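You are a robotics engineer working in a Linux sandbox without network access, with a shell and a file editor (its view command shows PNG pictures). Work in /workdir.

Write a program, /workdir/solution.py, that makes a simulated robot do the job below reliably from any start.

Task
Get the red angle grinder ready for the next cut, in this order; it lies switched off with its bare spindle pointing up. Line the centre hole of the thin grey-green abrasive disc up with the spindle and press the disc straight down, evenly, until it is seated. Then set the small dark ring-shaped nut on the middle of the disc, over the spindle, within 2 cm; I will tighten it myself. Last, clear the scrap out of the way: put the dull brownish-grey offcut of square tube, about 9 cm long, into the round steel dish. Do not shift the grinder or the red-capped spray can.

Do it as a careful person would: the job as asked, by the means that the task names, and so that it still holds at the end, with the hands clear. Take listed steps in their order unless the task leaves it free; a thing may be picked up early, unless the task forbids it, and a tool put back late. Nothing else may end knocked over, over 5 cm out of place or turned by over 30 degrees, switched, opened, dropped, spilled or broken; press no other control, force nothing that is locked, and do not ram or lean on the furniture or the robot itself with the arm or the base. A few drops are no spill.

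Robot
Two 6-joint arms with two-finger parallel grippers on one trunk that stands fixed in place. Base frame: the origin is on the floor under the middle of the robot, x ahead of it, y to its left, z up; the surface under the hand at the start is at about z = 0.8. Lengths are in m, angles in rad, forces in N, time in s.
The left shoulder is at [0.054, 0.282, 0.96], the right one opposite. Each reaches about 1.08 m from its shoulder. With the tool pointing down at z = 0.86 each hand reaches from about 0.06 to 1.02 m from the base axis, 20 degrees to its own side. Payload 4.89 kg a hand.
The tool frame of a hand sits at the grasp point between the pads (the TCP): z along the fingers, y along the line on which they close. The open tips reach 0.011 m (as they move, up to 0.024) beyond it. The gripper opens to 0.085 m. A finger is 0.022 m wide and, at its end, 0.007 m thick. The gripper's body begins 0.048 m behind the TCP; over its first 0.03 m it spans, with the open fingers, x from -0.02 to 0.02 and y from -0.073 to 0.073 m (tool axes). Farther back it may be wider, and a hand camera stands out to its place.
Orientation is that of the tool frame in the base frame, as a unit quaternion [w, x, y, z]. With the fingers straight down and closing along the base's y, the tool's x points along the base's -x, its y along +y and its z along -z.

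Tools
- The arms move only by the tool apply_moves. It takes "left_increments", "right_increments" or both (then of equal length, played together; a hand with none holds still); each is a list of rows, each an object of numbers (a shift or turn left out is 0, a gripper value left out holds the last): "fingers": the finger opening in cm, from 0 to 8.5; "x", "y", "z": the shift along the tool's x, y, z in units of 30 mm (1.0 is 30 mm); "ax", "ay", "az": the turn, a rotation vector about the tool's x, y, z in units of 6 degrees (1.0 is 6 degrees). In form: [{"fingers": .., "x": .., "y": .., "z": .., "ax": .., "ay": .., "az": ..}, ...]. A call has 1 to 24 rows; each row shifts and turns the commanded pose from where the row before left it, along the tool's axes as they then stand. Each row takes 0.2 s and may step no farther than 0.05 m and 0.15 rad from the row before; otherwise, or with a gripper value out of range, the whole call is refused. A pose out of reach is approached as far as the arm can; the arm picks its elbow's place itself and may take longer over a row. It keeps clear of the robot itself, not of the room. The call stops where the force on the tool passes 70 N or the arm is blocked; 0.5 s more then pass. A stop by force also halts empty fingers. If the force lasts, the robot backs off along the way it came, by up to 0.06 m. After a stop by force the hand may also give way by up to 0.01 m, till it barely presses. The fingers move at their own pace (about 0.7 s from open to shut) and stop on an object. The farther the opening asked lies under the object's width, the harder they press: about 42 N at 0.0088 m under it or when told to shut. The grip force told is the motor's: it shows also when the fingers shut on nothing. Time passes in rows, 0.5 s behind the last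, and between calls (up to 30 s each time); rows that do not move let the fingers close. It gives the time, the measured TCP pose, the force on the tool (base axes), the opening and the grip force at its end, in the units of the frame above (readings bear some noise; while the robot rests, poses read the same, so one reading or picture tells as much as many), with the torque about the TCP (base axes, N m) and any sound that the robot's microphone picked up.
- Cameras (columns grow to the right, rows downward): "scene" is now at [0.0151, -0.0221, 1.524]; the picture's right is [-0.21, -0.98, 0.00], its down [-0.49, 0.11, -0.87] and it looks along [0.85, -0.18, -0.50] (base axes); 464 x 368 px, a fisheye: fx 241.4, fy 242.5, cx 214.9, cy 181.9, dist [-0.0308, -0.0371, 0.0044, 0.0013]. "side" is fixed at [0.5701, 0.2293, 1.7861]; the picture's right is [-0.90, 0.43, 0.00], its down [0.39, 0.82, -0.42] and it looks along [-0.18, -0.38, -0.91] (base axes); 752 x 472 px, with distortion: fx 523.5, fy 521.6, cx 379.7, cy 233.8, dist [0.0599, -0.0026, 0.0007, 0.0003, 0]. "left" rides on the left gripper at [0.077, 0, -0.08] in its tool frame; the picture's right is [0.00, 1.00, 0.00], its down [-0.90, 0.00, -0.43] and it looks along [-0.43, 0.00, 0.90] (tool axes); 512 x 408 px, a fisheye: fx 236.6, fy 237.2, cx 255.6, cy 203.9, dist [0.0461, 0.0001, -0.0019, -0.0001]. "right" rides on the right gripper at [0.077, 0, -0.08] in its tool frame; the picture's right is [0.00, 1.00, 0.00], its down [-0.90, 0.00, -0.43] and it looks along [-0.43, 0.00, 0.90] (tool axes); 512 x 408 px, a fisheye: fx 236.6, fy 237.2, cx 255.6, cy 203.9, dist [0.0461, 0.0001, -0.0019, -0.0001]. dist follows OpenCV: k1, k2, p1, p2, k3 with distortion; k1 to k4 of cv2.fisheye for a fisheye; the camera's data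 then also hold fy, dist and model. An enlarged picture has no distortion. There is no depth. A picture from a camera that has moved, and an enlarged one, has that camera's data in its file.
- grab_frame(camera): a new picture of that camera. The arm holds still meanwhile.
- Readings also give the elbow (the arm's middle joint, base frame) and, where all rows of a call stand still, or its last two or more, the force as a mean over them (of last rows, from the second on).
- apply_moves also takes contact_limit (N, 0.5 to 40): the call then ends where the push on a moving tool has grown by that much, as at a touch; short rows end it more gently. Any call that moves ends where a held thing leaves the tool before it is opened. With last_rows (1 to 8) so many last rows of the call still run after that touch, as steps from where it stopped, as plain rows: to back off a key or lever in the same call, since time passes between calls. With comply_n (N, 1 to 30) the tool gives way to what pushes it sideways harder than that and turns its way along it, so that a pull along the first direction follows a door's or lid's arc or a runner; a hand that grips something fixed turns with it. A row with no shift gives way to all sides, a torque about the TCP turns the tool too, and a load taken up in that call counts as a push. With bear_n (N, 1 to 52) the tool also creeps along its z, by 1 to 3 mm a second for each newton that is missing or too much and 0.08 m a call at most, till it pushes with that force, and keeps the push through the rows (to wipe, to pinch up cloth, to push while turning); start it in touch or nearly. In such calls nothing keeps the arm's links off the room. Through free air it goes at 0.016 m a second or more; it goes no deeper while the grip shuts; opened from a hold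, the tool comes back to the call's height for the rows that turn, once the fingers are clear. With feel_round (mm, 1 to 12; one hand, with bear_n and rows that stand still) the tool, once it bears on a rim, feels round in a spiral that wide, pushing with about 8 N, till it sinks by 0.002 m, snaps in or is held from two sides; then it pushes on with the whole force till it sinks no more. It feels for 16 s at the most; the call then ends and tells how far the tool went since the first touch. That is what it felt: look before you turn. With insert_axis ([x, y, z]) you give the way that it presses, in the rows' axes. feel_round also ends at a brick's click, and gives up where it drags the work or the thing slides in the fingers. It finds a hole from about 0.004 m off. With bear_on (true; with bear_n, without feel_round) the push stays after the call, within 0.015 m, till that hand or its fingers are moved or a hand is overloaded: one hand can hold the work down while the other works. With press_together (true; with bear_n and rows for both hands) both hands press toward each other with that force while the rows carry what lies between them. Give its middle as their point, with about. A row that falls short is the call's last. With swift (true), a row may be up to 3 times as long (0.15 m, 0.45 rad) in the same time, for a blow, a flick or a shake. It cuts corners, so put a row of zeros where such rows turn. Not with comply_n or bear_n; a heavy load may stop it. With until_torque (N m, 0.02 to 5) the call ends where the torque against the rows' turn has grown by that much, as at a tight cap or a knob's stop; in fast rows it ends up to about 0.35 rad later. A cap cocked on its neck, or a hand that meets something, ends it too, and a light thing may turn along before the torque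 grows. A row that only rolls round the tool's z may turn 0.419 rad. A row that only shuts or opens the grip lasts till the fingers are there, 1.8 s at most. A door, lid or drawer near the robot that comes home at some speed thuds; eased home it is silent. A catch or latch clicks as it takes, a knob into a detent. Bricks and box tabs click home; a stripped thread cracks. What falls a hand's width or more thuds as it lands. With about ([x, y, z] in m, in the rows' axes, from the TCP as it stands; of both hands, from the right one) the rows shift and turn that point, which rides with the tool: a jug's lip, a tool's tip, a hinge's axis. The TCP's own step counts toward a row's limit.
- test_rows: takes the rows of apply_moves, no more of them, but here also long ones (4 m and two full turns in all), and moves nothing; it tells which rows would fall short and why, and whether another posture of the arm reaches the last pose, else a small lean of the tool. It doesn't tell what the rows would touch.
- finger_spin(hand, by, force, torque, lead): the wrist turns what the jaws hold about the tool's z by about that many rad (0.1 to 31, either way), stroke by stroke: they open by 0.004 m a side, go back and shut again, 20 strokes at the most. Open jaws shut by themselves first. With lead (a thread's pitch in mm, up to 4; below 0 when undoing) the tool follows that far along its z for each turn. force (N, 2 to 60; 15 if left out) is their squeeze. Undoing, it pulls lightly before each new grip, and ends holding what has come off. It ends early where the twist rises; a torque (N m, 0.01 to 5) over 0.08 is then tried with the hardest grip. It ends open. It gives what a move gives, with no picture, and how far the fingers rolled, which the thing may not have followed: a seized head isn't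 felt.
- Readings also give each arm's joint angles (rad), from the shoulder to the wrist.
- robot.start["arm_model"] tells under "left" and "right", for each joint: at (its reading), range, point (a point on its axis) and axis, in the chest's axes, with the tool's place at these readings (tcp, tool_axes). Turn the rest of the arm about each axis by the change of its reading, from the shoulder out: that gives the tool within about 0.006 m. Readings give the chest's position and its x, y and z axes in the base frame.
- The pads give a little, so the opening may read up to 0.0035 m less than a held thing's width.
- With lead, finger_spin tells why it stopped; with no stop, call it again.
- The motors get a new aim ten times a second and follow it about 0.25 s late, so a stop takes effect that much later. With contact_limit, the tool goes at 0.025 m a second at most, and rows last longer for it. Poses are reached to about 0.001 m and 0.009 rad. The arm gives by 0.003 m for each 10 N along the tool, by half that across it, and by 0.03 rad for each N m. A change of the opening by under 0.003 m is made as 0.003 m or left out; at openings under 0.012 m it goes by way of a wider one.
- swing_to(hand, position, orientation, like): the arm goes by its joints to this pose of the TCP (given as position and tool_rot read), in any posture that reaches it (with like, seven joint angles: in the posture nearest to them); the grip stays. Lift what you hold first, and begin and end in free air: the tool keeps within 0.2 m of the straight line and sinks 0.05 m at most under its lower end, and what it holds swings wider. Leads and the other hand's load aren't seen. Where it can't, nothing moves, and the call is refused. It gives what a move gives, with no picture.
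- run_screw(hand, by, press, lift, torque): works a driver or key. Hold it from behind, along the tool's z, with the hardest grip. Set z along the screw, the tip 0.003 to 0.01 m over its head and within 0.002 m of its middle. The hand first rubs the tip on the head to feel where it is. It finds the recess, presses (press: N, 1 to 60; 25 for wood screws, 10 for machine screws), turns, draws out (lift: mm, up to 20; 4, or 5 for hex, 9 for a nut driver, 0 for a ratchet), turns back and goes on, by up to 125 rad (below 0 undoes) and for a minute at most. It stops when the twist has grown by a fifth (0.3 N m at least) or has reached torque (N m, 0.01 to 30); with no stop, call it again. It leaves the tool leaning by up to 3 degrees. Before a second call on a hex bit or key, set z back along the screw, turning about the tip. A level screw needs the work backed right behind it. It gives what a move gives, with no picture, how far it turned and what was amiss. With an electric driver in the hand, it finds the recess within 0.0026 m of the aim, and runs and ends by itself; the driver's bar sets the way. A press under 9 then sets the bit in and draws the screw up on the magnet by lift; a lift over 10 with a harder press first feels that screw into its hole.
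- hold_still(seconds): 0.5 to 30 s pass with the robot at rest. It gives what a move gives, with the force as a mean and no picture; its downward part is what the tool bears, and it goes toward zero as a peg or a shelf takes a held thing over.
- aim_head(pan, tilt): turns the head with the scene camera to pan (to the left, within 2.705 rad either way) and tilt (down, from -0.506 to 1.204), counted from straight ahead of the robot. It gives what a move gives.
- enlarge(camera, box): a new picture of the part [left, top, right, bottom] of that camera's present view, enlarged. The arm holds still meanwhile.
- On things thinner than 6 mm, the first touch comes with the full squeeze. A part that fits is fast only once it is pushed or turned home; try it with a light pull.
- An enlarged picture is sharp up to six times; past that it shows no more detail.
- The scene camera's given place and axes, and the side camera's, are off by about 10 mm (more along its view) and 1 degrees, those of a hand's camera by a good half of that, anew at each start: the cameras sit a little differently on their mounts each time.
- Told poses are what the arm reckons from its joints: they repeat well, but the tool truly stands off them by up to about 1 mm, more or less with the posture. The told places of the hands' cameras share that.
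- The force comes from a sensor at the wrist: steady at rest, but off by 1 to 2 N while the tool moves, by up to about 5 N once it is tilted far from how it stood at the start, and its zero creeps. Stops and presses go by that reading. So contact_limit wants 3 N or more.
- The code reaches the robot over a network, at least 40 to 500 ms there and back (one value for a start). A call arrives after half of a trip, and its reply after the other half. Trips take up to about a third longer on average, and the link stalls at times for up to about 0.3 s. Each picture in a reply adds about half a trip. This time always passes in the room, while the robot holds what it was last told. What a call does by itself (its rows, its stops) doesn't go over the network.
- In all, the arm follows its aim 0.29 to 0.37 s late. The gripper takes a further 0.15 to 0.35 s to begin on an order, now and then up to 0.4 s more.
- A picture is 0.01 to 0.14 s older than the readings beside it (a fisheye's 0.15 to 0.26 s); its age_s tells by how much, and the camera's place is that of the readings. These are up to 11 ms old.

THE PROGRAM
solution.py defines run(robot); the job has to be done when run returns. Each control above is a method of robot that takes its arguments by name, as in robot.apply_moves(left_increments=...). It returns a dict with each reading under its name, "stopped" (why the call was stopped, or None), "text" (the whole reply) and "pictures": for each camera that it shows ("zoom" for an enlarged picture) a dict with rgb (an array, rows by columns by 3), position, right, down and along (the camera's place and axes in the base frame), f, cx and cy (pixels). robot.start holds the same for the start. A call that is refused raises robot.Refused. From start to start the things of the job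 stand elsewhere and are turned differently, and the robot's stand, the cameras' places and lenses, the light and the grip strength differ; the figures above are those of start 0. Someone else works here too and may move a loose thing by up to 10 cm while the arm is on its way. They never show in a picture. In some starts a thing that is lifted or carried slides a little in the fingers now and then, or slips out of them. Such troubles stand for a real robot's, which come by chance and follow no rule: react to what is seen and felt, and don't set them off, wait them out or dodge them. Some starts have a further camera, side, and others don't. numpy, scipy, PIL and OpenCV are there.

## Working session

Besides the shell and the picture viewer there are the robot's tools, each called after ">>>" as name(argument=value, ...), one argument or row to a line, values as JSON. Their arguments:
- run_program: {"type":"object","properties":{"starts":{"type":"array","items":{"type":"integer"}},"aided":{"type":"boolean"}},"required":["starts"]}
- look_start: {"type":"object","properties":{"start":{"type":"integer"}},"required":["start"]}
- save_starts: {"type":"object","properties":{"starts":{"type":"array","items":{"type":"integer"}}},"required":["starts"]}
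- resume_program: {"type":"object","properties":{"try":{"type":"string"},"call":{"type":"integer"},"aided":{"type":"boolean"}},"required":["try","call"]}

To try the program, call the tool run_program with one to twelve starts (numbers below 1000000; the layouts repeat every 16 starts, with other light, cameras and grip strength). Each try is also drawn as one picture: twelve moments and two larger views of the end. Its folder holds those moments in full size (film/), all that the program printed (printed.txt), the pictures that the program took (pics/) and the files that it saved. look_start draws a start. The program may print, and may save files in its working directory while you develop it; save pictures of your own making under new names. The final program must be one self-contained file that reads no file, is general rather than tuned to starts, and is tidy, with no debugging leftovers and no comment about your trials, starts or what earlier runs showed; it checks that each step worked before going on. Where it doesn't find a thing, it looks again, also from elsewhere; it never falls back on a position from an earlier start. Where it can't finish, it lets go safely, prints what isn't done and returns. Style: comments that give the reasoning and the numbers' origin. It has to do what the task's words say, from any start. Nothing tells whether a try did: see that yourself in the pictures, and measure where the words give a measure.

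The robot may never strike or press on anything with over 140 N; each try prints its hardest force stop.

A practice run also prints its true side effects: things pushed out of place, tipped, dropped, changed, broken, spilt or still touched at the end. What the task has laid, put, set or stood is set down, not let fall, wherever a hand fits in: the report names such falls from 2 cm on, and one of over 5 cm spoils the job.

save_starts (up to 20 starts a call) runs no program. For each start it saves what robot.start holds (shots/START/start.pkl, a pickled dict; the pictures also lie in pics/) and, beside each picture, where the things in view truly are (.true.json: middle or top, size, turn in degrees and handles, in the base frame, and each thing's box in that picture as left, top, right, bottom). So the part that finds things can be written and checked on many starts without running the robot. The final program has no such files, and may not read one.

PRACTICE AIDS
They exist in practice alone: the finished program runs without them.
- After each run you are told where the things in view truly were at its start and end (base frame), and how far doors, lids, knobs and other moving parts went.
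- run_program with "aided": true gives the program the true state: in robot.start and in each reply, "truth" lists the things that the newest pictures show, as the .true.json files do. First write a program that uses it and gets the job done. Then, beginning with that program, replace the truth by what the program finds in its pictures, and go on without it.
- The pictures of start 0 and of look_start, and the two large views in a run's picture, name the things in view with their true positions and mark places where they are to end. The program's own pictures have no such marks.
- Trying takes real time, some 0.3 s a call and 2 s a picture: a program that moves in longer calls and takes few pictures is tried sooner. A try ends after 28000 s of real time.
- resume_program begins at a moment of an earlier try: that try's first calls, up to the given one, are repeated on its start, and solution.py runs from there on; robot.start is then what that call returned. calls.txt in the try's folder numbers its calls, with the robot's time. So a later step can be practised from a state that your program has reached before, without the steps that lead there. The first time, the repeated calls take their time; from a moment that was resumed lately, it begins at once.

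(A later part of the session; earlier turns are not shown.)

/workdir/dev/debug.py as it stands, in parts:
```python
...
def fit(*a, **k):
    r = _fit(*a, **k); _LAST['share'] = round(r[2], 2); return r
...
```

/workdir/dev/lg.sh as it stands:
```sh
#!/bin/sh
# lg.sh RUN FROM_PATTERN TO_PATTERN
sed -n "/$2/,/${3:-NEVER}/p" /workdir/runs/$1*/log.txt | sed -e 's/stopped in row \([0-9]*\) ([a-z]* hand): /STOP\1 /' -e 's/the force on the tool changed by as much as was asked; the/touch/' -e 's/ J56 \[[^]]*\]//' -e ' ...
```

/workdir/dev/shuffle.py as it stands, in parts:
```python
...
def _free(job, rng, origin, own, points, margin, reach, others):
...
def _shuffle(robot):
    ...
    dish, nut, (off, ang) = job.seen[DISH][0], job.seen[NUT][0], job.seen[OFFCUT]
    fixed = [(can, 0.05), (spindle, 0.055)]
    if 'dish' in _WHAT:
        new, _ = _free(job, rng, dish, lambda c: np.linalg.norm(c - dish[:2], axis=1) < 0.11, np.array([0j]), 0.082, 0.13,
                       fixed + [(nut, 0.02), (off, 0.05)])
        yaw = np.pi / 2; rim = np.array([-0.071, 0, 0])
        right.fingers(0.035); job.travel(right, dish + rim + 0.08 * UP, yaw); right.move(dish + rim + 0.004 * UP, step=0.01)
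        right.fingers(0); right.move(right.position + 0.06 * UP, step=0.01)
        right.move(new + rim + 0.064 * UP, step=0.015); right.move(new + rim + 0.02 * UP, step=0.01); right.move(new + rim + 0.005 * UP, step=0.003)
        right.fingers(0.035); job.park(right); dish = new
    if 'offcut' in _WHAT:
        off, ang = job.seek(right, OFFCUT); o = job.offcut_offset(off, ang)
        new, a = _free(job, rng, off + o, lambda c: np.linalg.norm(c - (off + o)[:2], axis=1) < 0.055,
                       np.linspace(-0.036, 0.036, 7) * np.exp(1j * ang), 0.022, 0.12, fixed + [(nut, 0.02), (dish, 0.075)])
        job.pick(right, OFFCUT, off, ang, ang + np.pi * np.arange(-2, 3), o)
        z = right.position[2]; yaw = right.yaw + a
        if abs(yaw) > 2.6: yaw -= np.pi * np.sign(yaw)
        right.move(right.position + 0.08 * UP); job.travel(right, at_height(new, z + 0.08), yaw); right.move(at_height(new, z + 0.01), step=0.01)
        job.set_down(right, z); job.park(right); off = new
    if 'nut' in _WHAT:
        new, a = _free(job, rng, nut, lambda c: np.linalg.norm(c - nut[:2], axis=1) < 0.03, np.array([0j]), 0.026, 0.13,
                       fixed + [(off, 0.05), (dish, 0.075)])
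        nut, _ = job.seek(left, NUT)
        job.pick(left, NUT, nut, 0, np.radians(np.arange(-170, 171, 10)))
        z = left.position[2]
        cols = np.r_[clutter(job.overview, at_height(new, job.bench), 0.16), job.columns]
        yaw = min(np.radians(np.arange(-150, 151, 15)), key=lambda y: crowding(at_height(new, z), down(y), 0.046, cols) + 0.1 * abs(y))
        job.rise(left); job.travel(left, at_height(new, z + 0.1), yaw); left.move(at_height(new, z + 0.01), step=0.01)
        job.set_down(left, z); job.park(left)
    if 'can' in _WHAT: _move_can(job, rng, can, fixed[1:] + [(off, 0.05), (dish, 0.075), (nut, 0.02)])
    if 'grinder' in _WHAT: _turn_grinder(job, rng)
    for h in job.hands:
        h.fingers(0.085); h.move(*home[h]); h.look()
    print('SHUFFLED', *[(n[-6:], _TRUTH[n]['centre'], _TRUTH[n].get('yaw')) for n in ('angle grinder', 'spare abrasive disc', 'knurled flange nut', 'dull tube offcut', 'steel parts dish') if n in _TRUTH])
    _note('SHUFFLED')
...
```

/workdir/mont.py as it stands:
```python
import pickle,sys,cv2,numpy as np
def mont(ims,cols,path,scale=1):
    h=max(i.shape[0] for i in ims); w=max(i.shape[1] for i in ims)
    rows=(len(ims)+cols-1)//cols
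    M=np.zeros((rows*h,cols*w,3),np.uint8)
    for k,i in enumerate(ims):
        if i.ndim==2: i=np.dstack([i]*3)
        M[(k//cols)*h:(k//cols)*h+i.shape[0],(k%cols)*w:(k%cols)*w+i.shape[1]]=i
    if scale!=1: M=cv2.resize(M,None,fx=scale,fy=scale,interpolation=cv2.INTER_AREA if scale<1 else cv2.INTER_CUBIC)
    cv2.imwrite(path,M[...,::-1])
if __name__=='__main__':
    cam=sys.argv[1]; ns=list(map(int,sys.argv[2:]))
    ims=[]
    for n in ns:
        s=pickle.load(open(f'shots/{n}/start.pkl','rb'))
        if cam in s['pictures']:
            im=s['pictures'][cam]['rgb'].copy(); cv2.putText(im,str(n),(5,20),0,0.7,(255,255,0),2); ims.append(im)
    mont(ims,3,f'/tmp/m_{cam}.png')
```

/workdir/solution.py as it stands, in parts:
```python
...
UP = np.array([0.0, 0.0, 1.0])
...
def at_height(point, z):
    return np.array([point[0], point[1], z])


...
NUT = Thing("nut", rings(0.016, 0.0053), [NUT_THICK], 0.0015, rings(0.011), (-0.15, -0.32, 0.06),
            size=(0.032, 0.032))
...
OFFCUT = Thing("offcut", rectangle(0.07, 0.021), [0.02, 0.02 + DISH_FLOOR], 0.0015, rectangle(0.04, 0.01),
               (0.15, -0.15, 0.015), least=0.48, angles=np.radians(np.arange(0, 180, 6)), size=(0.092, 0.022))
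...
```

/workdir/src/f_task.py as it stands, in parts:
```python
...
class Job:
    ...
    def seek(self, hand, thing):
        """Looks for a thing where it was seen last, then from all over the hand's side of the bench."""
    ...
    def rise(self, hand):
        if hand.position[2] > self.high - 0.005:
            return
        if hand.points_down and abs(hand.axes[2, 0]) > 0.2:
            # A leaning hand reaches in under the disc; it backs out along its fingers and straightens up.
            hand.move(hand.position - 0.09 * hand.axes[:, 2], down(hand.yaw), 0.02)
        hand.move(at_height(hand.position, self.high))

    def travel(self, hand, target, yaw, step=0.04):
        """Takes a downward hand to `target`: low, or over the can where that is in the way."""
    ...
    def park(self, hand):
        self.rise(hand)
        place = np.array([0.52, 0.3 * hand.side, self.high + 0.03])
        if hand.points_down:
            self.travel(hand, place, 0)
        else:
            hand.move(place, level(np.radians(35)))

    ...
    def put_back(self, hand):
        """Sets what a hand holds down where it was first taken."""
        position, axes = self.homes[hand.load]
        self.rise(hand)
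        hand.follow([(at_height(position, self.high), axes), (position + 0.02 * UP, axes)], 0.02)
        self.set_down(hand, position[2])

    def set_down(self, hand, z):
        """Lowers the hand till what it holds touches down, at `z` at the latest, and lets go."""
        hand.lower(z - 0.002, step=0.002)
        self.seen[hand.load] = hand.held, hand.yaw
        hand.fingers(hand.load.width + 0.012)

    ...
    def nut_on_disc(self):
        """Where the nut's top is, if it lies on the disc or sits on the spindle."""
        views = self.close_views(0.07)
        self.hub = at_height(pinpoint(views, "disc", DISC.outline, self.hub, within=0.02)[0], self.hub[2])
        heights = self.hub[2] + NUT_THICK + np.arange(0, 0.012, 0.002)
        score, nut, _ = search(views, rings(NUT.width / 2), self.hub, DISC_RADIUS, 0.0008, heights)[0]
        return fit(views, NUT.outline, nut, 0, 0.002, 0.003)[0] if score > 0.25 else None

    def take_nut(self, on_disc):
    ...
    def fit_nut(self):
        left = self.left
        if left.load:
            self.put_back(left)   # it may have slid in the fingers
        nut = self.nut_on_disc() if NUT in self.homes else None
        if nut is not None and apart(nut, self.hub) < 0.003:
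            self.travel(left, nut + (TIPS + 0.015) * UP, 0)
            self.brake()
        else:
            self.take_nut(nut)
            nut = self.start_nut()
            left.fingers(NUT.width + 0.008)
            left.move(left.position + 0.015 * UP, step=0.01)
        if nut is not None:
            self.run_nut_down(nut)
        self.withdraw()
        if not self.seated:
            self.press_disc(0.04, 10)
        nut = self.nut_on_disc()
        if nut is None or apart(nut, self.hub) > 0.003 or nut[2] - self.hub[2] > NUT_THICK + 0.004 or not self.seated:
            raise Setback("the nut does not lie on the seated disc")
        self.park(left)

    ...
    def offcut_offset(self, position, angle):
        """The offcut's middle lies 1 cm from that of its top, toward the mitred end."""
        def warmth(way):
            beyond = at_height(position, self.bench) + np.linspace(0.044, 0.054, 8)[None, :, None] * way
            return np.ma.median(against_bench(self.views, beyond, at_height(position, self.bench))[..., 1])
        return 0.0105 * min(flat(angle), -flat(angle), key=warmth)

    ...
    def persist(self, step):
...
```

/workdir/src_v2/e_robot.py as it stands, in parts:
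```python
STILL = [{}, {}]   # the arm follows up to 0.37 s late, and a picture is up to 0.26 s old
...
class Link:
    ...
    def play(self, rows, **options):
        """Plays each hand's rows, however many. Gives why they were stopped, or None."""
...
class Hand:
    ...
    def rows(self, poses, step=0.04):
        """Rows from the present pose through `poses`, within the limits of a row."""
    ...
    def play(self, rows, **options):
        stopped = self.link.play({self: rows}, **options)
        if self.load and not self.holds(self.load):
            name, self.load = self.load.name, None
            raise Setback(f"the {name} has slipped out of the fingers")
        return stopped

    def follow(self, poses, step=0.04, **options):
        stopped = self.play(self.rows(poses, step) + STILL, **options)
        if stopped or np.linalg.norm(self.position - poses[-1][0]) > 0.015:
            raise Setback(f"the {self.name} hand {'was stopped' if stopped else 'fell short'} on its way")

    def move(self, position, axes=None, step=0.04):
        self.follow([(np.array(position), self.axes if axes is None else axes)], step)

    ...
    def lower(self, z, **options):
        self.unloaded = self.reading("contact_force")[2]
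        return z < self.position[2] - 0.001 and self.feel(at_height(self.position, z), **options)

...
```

```bash
cd /workdir && cp final_v1.py solution.py; sed -e 's/ J56 \[[^]]*\]//' -e 's/, / /g' -e 's/  */ /g' runs/033_start1/log.txt | grep -v "^ File\|~~~" | tail -22 | cut -c1-200; echo; sh dev/lg.sh 033_start3 'SHUFFLED' | grep -n "pick\|TROUBLE\|FIND nut" | head -50
```

```text
 FIND offcut [0 1 2 3 4 5 6 7] -> [ 0.3998 -0.0727 0.8202] 90 [0.83 0.63 0.62] 0.32 TRUE [0.4 -0.064 0.81] 0
 FIND dish [0 1 2 3 4 5 6 7] -> [ 0.3803 -0.2496 0.8411] -4 [0.63 0.28 0.26] 0.24 TRUE [0.38 -0.25 0.821] 0
#22 43.9 R n1 [0.5201 -0.1899 1.1201] F [0.5 1.4 0.0] op 0.0351 
#23 49.0 travel:711 R n22 [0.3092 -0.2499 0.9211] F [0.2 1.0 0.0] op 0.0357 
#24 51.8 R n10 [0.3096 -0.25 0.8451] F [0.5 0.2 -0.7] op 0.0357 
#25 53.4 R n1 [0.3104 -0.25 0.8477] F [-0.6 -0.3 5.2] op 0.0081 
#26 55.8 R n8 [0.3111 -0.2499 0.9049] F [0.4 0.7 -3.5] op 0.0029 
#27 57.7 R n6 [0.2844 -0.3 0.9038] F [-0.2 0.1 -0.6] op 0.0029 
#28 60.0 R n7 [0.2835 -0.2995 0.8638] F [-3.4 0.6 3.8] op 0.0043 
#29 62.4 R n8 [0.282 -0.2993 0.8559] F [-16.3 3.3 35.6] op 0.0052 
#30 65.3 R n1 [0.2836 -0.2993 0.858] F [0.5 0.8 -0.6] op 0.0348 
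#31 67.8 rise:701 R n8 [0.2901 -0.2999 1.0699] F [0.3 0.6 0.0] op 0.0348 
!! TROUBLE rise:701 the right hand fell short on its way
Traceback (most recent call last):
<run_path>.Setback: the right hand fell short on its way


6: FIND nut [26 27 28 29 30 31 32 33] -> [ 0.4964 -0.0531 0.8082] 0 [0.78 0.23 0.23] 0.33 TRUE [0.497 -0.053 0.806] 10
53: FIND nut [49 50 51] -> [ 0.4979 -0.0529 0.8082] 3 [0.81 0.28 0.26] 0.39 TRUE [0.497 -0.053 0.806] 10
54:#153 313.0 pick:763 L n1 [0.5264 -0.1126 1.1011] F [1.2 0.4 -0.5] op 0.0464 
56: PIN pick:770 nut [52] -> [ 0.4994 -0.0521 0.8082] 0 [0.66] 0.6 TRUE [0.497 -0.053 0.806] 10
57:#156 320.4 pick:771 L n17 [0.4989 -0.0518 0.8523] F [0.4 0.3 0.3] op 0.0464 cl7 
58: PIN pick:770 nut [53] -> [ 0.4999 -0.052 0.8082] -2 [0.61] 0.52 TRUE [0.497 -0.053 0.806] 10
59:#158 322.6 pick:771 L n5 [0.4997 -0.0523 0.8403] F [0.2 0.0 0.3] op 0.0464 cl7 
60:#159 326.9 pick:774 L n24 [0.4998 -0.0524 0.8252] F [0.3 -0.3 1.6] op 0.0464 cl3 STOP18 touch 
61:#160 328.3 pick:785 L n3 [0.5002 -0.0516 0.827] F [0.3 0.5 0.0] op 0.0464 
62:#161 330.4 pick:786 L n1 [0.5002 -0.0519 0.8273] F [0.5 0.1 0.3] op 0.032 
74:!! TROUBLE sight_nut:938 the nut is not where it was
90:#190 396.0 pick:763 L n1 [0.5693 0.1762 0.9801] F [0.0 -0.6 -0.4] op 0.0472 
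92: PIN pick:770 nut [60] -> [0.494 0.1699 0.8838] 0 [0.38] 0.55 TRUE [0.496 -0.051 0.806] 9
93:#193 403.8 pick:771 L n17 [0.4935 0.1699 0.9267] F [0.4 0.1 0.1] op 0.0472 cl7 
94: PIN pick:770 nut [61] -> [0.4957 0.168 0.8838] 0 [0.38] 0.63 TRUE [0.496 -0.051 0.806] 9
95:#195 406.0 pick:771 L n5 [0.4955 0.1687 0.9161] F [0.4 -0.4 -0.1] op 0.0472 cl7 
96:#196 410.4 pick:774 L n18 [0.4957 0.1684 0.8999] F [-0.1 0.2 0.5] op 0.0472 cl3 
97:#197 411.9 pick:785 L n3 [0.4953 0.1674 0.8997] F [0.7 -0.2 0.1] op 0.0472 
98:#198 413.5 pick:786 L n1 [0.4963 0.1681 0.9019] F [2.0 1.0 4.2] op 0.0236 
99:!! TROUBLE pick:786 the fingers did not get hold of the nut
109:#209 431.8 pick:763 L n1 [0.5701 0.1763 0.9798] F [0.1 -0.1 0.2] op 0.0464 
111: PIN pick:770 nut [65] -> [0.4944 0.1695 0.883 ] 0 [0.38] 0.56 TRUE [0.496 -0.051 0.806] 9
112:#212 439.6 pick:771 L n17 [0.4953 0.1704 0.9273] F [1.0 0.0 0.5] op 0.046 cl7 
113: PIN pick:770 nut [66] -> [0.4958 0.1678 0.883 ] 4 [0.39] 0.72 TRUE [0.496 -0.051 0.806] 9
114:#214 441.7 pick:771 L n5 [0.4951 0.1678 0.9151] F [0.8 -0.3 0.3] op 0.046 cl7 
115:#215 445.9 pick:774 L n17 [0.4955 0.1676 0.9] F [0.7 -0.1 -0.4] op 0.046 cl3 
116:#216 447.4 pick:785 L n3 [0.4955 0.1676 0.9] F [0.0 -0.1 0.1] op 0.046 
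117:#217 449.0 pick:786 L n1 [0.4968 0.169 0.9016] F [1.4 1.7 4.7] op 0.024 
118:!! TROUBLE pick:786 the fingers did not get hold of the nut
128:#228 467.3 pick:763 L n1 [0.5695 0.1762 0.9792] F [-0.2 -0.5 -0.1] op 0.0464 
130: PIN pick:770 nut [70] -> [0.4947 0.1703 0.8837] 0 [0.38] 0.54 TRUE [0.496 -0.051 0.806] 9
131:#231 475.0 pick:771 L n17 [0.4952 0.1714 0.9286] F [0.5 -0.3 -0.1] op 0.0464 cl7 
132: PIN pick:770 nut [71] -> [0.4963 0.1687 0.8837] 0 [0.4] 0.72 TRUE [0.496 -0.051 0.806] 9
133:#233 477.1 pick:771 L n5 [0.4963 0.1681 0.9151] F [0.6 -0.1 0.4] op 0.0464 cl7 
134:#234 481.4 pick:774 L n17 [0.4967 0.168 0.9007] F [1.1 -0.8 0.3] op 0.0464 cl3 
135:#235 482.8 pick:785 L n3 [0.4959 0.1684 0.8999] F [1.0 -0.2 0.8] op 0.0464 
136:#236 484.4 pick:786 L n1 [0.4966 0.1692 0.9017] F [2.3 1.8 5.1] op 0.024 
137:!! TROUBLE pick:786 the fingers did not get hold of the nut
147:#247 502.5 pick:763 L n1 [0.5698 0.1762 0.9797] F [0.7 -0.7 0.4] op 0.0464 
149: PIN pick:770 nut [75] -> [0.4943 0.1706 0.8847] 0 [0.38] 0.53 TRUE [0.496 -0.051 0.806] 9
150:#250 509.9 pick:771 L n17 [0.4949 0.1707 0.9295] F [1.4 -0.4 0.5] op 0.0464 cl7 
151: PIN pick:770 nut [76] -> [0.4956 0.1692 0.8847] 0 [0.38] 0.67 TRUE [0.496 -0.051 0.806] 9
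152:#252 512.0 pick:771 L n5 [0.4952 0.1691 0.9167] F [1.0 -0.3 0.6] op 0.0464 cl7 
153:#253 516.2 pick:774 L n17 [0.4953 0.1691 0.9019] F [0.3 -0.2 1.3] op 0.0464 cl3 
154:#254 517.7 pick:785 L n3 [0.4956 0.1689 0.9008] F [0.5 -0.5 1.0] op 0.0464 
155:#255 519.1 pick:786 L n1 [0.4957 0.1692 0.9018] F [0.9 1.0 2.7] op 0.024 
156:!! TROUBLE pick:786 the fingers did not get hold of the nut
166:#266 536.7 pick:763 L n1 [0.5697 0.1767 0.979] F [0.5 -0.2 0.2] op 0.046 
168: PIN pick:770 nut [80] -> [0.4955 0.1765 0.8846] 0 [0.4] 0.54 TRUE [0.496 -0.051 0.806] 9
169:#269 543.3 pick:771 L n17 [0.494 0.1757 0.928] F [0.3 -0.2 1.0] op 0.046 cl7 
```

```bash
cd /workdir && sh dev/lg.sh 033_start3 '#161 ' '#190 ' | cut -c1-190; grep -h "NOD" runs/033_start3/log.txt | head -3; echo; grep -h "NOD None" runs/0[23]*/log.txt | awk '{print}' | sed -e 's/.*\] \[\(0\.[0-9]*\).*TRUE\(.*\)/\1 \2/' | sort -r | head -12; cat dev/vv.py
```

```text
#161 330.4 pick:786 L n1 [0.5002 -0.0519 0.8273] F [0.5 0.1 0.3] op 0.032 
#162 336.0 travel:711 L n24 [0.4684 0.1959 0.9331] F [0.7 -0.3 -0.2] op 0.032 
#163 337.1 travel:711 L n1 [0.4684 0.1959 0.933] F [0.8 -0.8 -0.3] op 0.032 
#164 338.6 brake:928 R n1 [0.5211 -0.3001 1.1172] F [1.5 1.8 1.5] op 0.0 
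#165 342.9 brake:931 R n17 [0.4511 0.0574 0.9122] F [0.9 1.6 1.7] op 0.0 
#166 345.9 brake:932 R n11 [0.4715 0.1145 0.8981] F [0.6 1.8 1.9] op 0.0 
#167 348.3 brake:933 R n17 [0.4715 0.114 0.8916] F [0.7 1.7 2.6] op 0.0 cl3 STOP9 touch 
#168 350.0 brake:935 R n4 [0.4717 0.1142 0.8917] F [0.7 1.6 2.2] op 0.0 {'bear_n': 4.4 'bear_on': 1} RF 2.2 0.8917
#169 351.4 start_nut:951 L n3 [0.4566 0.1801 0.9329] F [0.7 0.4 0.1] op 0.032 
#171 353.5 start_nut:951 L n5 [0.482 0.2118 0.9325] F [0.6 -0.4 -0.5] op 0.032 
 PIN start_nut:953 disc [54 55] -> [0.4915 0.1753 0.8814] -2 [0.61] 0.57 TRUE [0.492 0.175 0.877] 1
#173 355.9 start_nut:955 L n6 [0.491 0.1751 0.9202] F [-0.4 0.6 -0.5] op 0.032 
!! TROUBLE sight_nut:938 the nut is not where it was
 PIN sight_nut:938 nut [56] -> None None [0.4] 0.44 TRUE [0.493 0.173 0.899] 9
#175 358.5 rise:701 L n7 [0.4908 0.175 1.0851] F [0.8 0.3 -0.7] op 0.032 
#176 363.7 travel:711 L n22 [0.5207 0.2995 1.1156] F [0.2 -0.1 -0.8] op 0.032 
#177 366.3 withdraw:1060 R n9 [0.462 0.0864 0.8947] F [0.9 2.2 1.3] op 0.0 
#178 368.5 rise:701 R n7 [0.463 0.0861 1.085] F [0.7 1.6 0.9] op 0.0 
#179 371.8 park:719 R n12 [0.5182 -0.3003 1.1149] F [1.4 2.3 1.6] op 0.0 
#180 377.4 put_back:794 L n24 [0.4984 -0.0509 0.9655] F [0.8 0.0 0.3] op 0.032 
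#181 379.8 put_back:794 L n8 [0.4985 -0.0509 0.8467] F [1.0 0.3 0.6] op 0.032 
#182 383.0 set_down:799 L n13 [0.4984 -0.0511 0.8272] F [0.0 0.1 1.1] op 0.032 cl3 STOP13 touch 
#183 384.9 set_down:801 L n1 [0.4985 -0.0511 0.8272] F [0.1 0.5 0.7] op 0.044 
#184 388.7 travel:711 L n15 [0.5688 0.2462 0.9793] F [0.3 -0.8 -0.5] op 0.044 
#186 391.4 travel:711 L n8 [0.5695 0.1068 0.9795] F [0.6 0.1 -0.4] op 0.044 
#188 393.7 travel:711 L n6 [0.5693 0.1761 0.98] F [0.1 -0.6 -0.3] op 0.044 
 PIN nut_on_disc:901 disc [57 58 59] -> [0.4921 0.1734 0.878 ] -9 [0.71] 0.48 TRUE [0.492 0.172 0.877] 2
 NOD [0.4957 0.1719 0.8838] hub [0.4921 0.1734 0.878 ] [0.26 0.15 0.15] TRUE [0.496 -0.051 0.806] 9
#190 396.0 pick:763 L n1 [0.5693 0.1762 0.9801] F [0.0 -0.6 -0.4] op 0.0472 
  NOD [0.4957 0.1719 0.8838] hub [0.4921 0.1734 0.878 ] [0.26 0.15 0.15] TRUE [0.496, -0.051, 0.806] 9
  NOD [0.4956 0.1725 0.883 ] hub [0.492  0.1732 0.878 ] [0.27 0.15 0.15] TRUE [0.496, -0.051, 0.806] 9
  NOD [0.4956 0.1728 0.8837] hub [0.4921 0.1734 0.878 ] [0.26 0.16 0.15] TRUE [0.496, -0.051, 0.806] 9

0.22  [0.54, 0.171, 0.804] 180
0.22  [0.54, 0.171, 0.804] 180
0.22  [0.54, 0.171, 0.804] 180
0.22  [0.517, 0.113, 0.804] 0
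0.21  [0.663, 0.041, 0.804] 180
0.21  [0.569, 0.028, 0.804] 0
0.21  [0.563, 0.047, 0.804] 0
0.21  [0.554, 0.129, 0.804] 0
0.21  [0.553, 0.041, 0.804] 0
0.21  [0.551, -0.029, 0.804] 0
0.21  [0.55, -0.001, 0.804] 0
0.21  [0.54, 0.171, 0.804] 180
import sys,pickle,glob
sys.path.insert(0,'/workdir')
from mont import mont
import cv2
d=glob.glob('/workdir/runs/'+sys.argv[1]+'*')[0]; cols=int(sys.argv[2]); sc=float(sys.argv[3])
ims=[]
for n in sys.argv[4:]:
    r=pickle.load(open(f'{d}/v{int(n):03d}.pkl','rb')); im=r['picture']['rgb'].copy()
    cv2.putText(im,n,(5,25),0,0.8,(255,255,0),2); ims.append(im)
    print(n,r['who'],{k[:9]:(v['centre'],v.get('tilt',v.get('axis'))) for k,v in r['truth'].items() if k in('spare abrasive disc','knurled flange nut','grinder spindle')})
mont(ims,cols,'/tmp/v.png',sc)
```

```bash
cd /workdir && python3 - <<'EOF'
import re,glob,numpy as np
on=[];off=[]
for f in sorted(glob.glob('runs/0[23]*/log.txt')):
    for l in open(f):
        m=re.match(r'  NOD (None|\[[^\]]*\]) hub \[([^\]]*)\] \[([^\]]*)\] TRUE \[([^\]]*)\] (\S+)',l)
        if m:
            hub=np.array(m[2].split(),float); s=float(m[3].split()[0]); t=np.array(m[4].split(','),float)
            r=np.hypot(*(t-hub)[:2])
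            (on if t[2]>0.86 else off).append((s,round(r*1000),round(t[2],3),m[5],f.split('/')[1]))
print(len(on),len(off))
print('on the disc, lowest:'); [print(x) for x in sorted(on)[:22]]
print('not, highest:',[x[0] for x in sorted(off)[::-1][:20]])
EOF
python3 dev/vv.py 033_start3 3 0.6 57 58 59 >/dev/null
```

```text
69 41
on the disc, lowest:
(0.4, 12, np.float64(0.889), '148', '029_start8')
(0.41, 11, np.float64(0.89), '147', '029_start0')
(0.41, 12, np.float64(0.889), '148', '029_start8')
(0.43, 5, np.float64(0.89), '36', '028_start3')
(0.44, 18, np.float64(0.887), '156', '030_start11')
(0.46, 16, np.float64(0.888), '157', '030_start11')
(0.47, 19, np.float64(0.887), '21', '028_start2')
(0.47, 20, np.float64(0.887), '21', '028_start2')
(0.51, 2, np.float64(0.89), '147', '030_start0')
(0.53, 2, np.float64(0.89), '148', '030_start0')
(0.61, 1, np.float64(0.882), '2', '025_start5')
(0.61, 2, np.float64(0.882), '2', '028_start4')
(0.62, 1, np.float64(0.882), '2', '031_start21')
(0.62, 2, np.float64(0.882), '2', '024_start0')
(0.62, 2, np.float64(0.882), '2', '024_start2')
(0.62, 2, np.float64(0.882), '2', '025_start1')
(0.62, 3, np.float64(0.882), '2', '033_start4')
(0.62, 24, np.float64(0.881), '2', '030_start11')
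(0.63, 0, np.float64(0.882), '2', '031_start20')
(0.63, 0, np.float64(0.882), '2', '031_start22')
(0.63, 1, np.float64(0.882), '2', '025_start11')
(0.63, 1, np.float64(0.882), '2', '025_start13')
not, highest: [0.27, 0.26, 0.26, 0.26, 0.26, 0.25, 0.25, 0.22, 0.22, 0.22, 0.22, 0.21, 0.21, 0.21, 0.21, 0.21, 0.21, 0.21, 0.21, 0.21]
```

View /tmp/v.png

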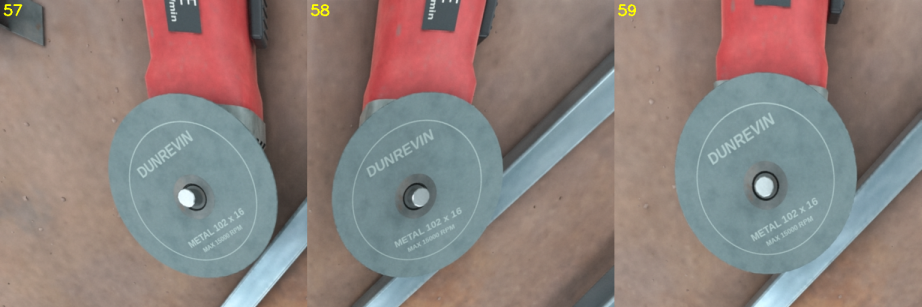

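```bash
cd /workdir && python3 - <<'EOF'
def sub(f, a, b):
    s = open(f).read()
    assert s.count(a) == 1, (f, a, s.count(a))
    open(f, 'w').write(s.replace(a, b))
sub('src/f_task.py', '''        return fit(views, NUT.outline, nut, 0, 0.002, 0.003)[0] if score > 0.25 else None
''', '''        # The disc's own metal ring scores up to 0.27, and a nut from 0.4 on, even where it leans.
        return fit(views, NUT.outline, nut, 0, 0.002, 0.003)[0] if score > 0.34 else None
''')
sub('src/f_task.py', '''        if left.load:
            self.put_back(left)   # it may have slid in the fingers
        nut = self.nut_on_disc() if NUT in self.homes else None
''', '''        nut = None
        if left.load:
            self.put_back(left)   # it may have slid in the fingers
        elif NUT in self.homes:
            nut = self.nut_on_disc()
''')
sub('src/f_task.py', '''        hand.move(at_height(hand.position, self.high))

''', '''        # Close to its shoulder the hand can't get quite so high.
        hand.follow([(at_height(hand.position, self.high), hand.axes)], within=0.06)

''')
sub('src/e_robot.py', '''    def follow(self, poses, step=0.04, **options):
        stopped = self.play(self.rows(poses, step) + STILL, **options)
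        if stopped or np.linalg.norm(self.position - poses[-1][0]) > 0.015:
''', '''    def follow(self, poses, step=0.04, within=0.015, **options):
        stopped = self.play(self.rows(poses, step) + STILL, **options)
        if stopped or np.linalg.norm(self.position - poses[-1][0]) > within:
''')
s=open('dev/shuffle.py').read()
s=s.replace("""        off, ang = job.seek(right, OFFCUT); o = job.offcut_offset(off, ang)
        new, a""","""      def f():
        nonlocal off
        off, ang = job.seek(right, OFFCUT); o = job.offcut_offset(off, ang)
        new, a""").replace("""job.park(right); off = new
""","""job.park(right); off = new
      job.persist(f)
""").replace("""        new, a = _free(job, rng, nut, lambda c: np.linalg.norm(c - nut[:2], axis=1) < 0.03, np.array([0j]), 0.026, 0.13,
                       fixed + [(off, 0.05), (dish, 0.075)])
        nut, _ = job.seek(left, NUT)
""","""      strap = spindle + [0.002, -0.281, 0]
      new, a = _free(job, rng, nut, lambda c: np.linalg.norm(c - nut[:2], axis=1) < 0.03, np.array([0j]), 0.022, 0.11,
                       fixed + [(off, 0.05), (dish, 0.075), (strap, 0.05)])
      def f():
        nut, _ = job.seek(left, NUT)
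""").replace("""        job.set_down(left, z); job.park(left)
""","""        job.set_down(left, z); job.park(left)
      job.persist(f)
""").replace("right.move(new + rim + 0.02 * UP, step=0.01); right.move(new + rim + 0.005 * UP, step=0.003)","right.move(new + rim + 0.03 * UP, step=0.01); right.lower(new[2] + 0.005, limit=10, step=0.003)")
open('dev/shuffle.py','w').write(s)
EOF
cat > dev/s1.py <<'EOF'
_SEED = 2
_WHAT = ('dish', 'offcut', 'nut')
EOF
cat src/*.py dev/debug.py dev/shuffle.py dev/s1.py > solution.py; python3 -c "import ast;ast.parse(open('/workdir/solution.py').read())"
```

```text
(no output)
```

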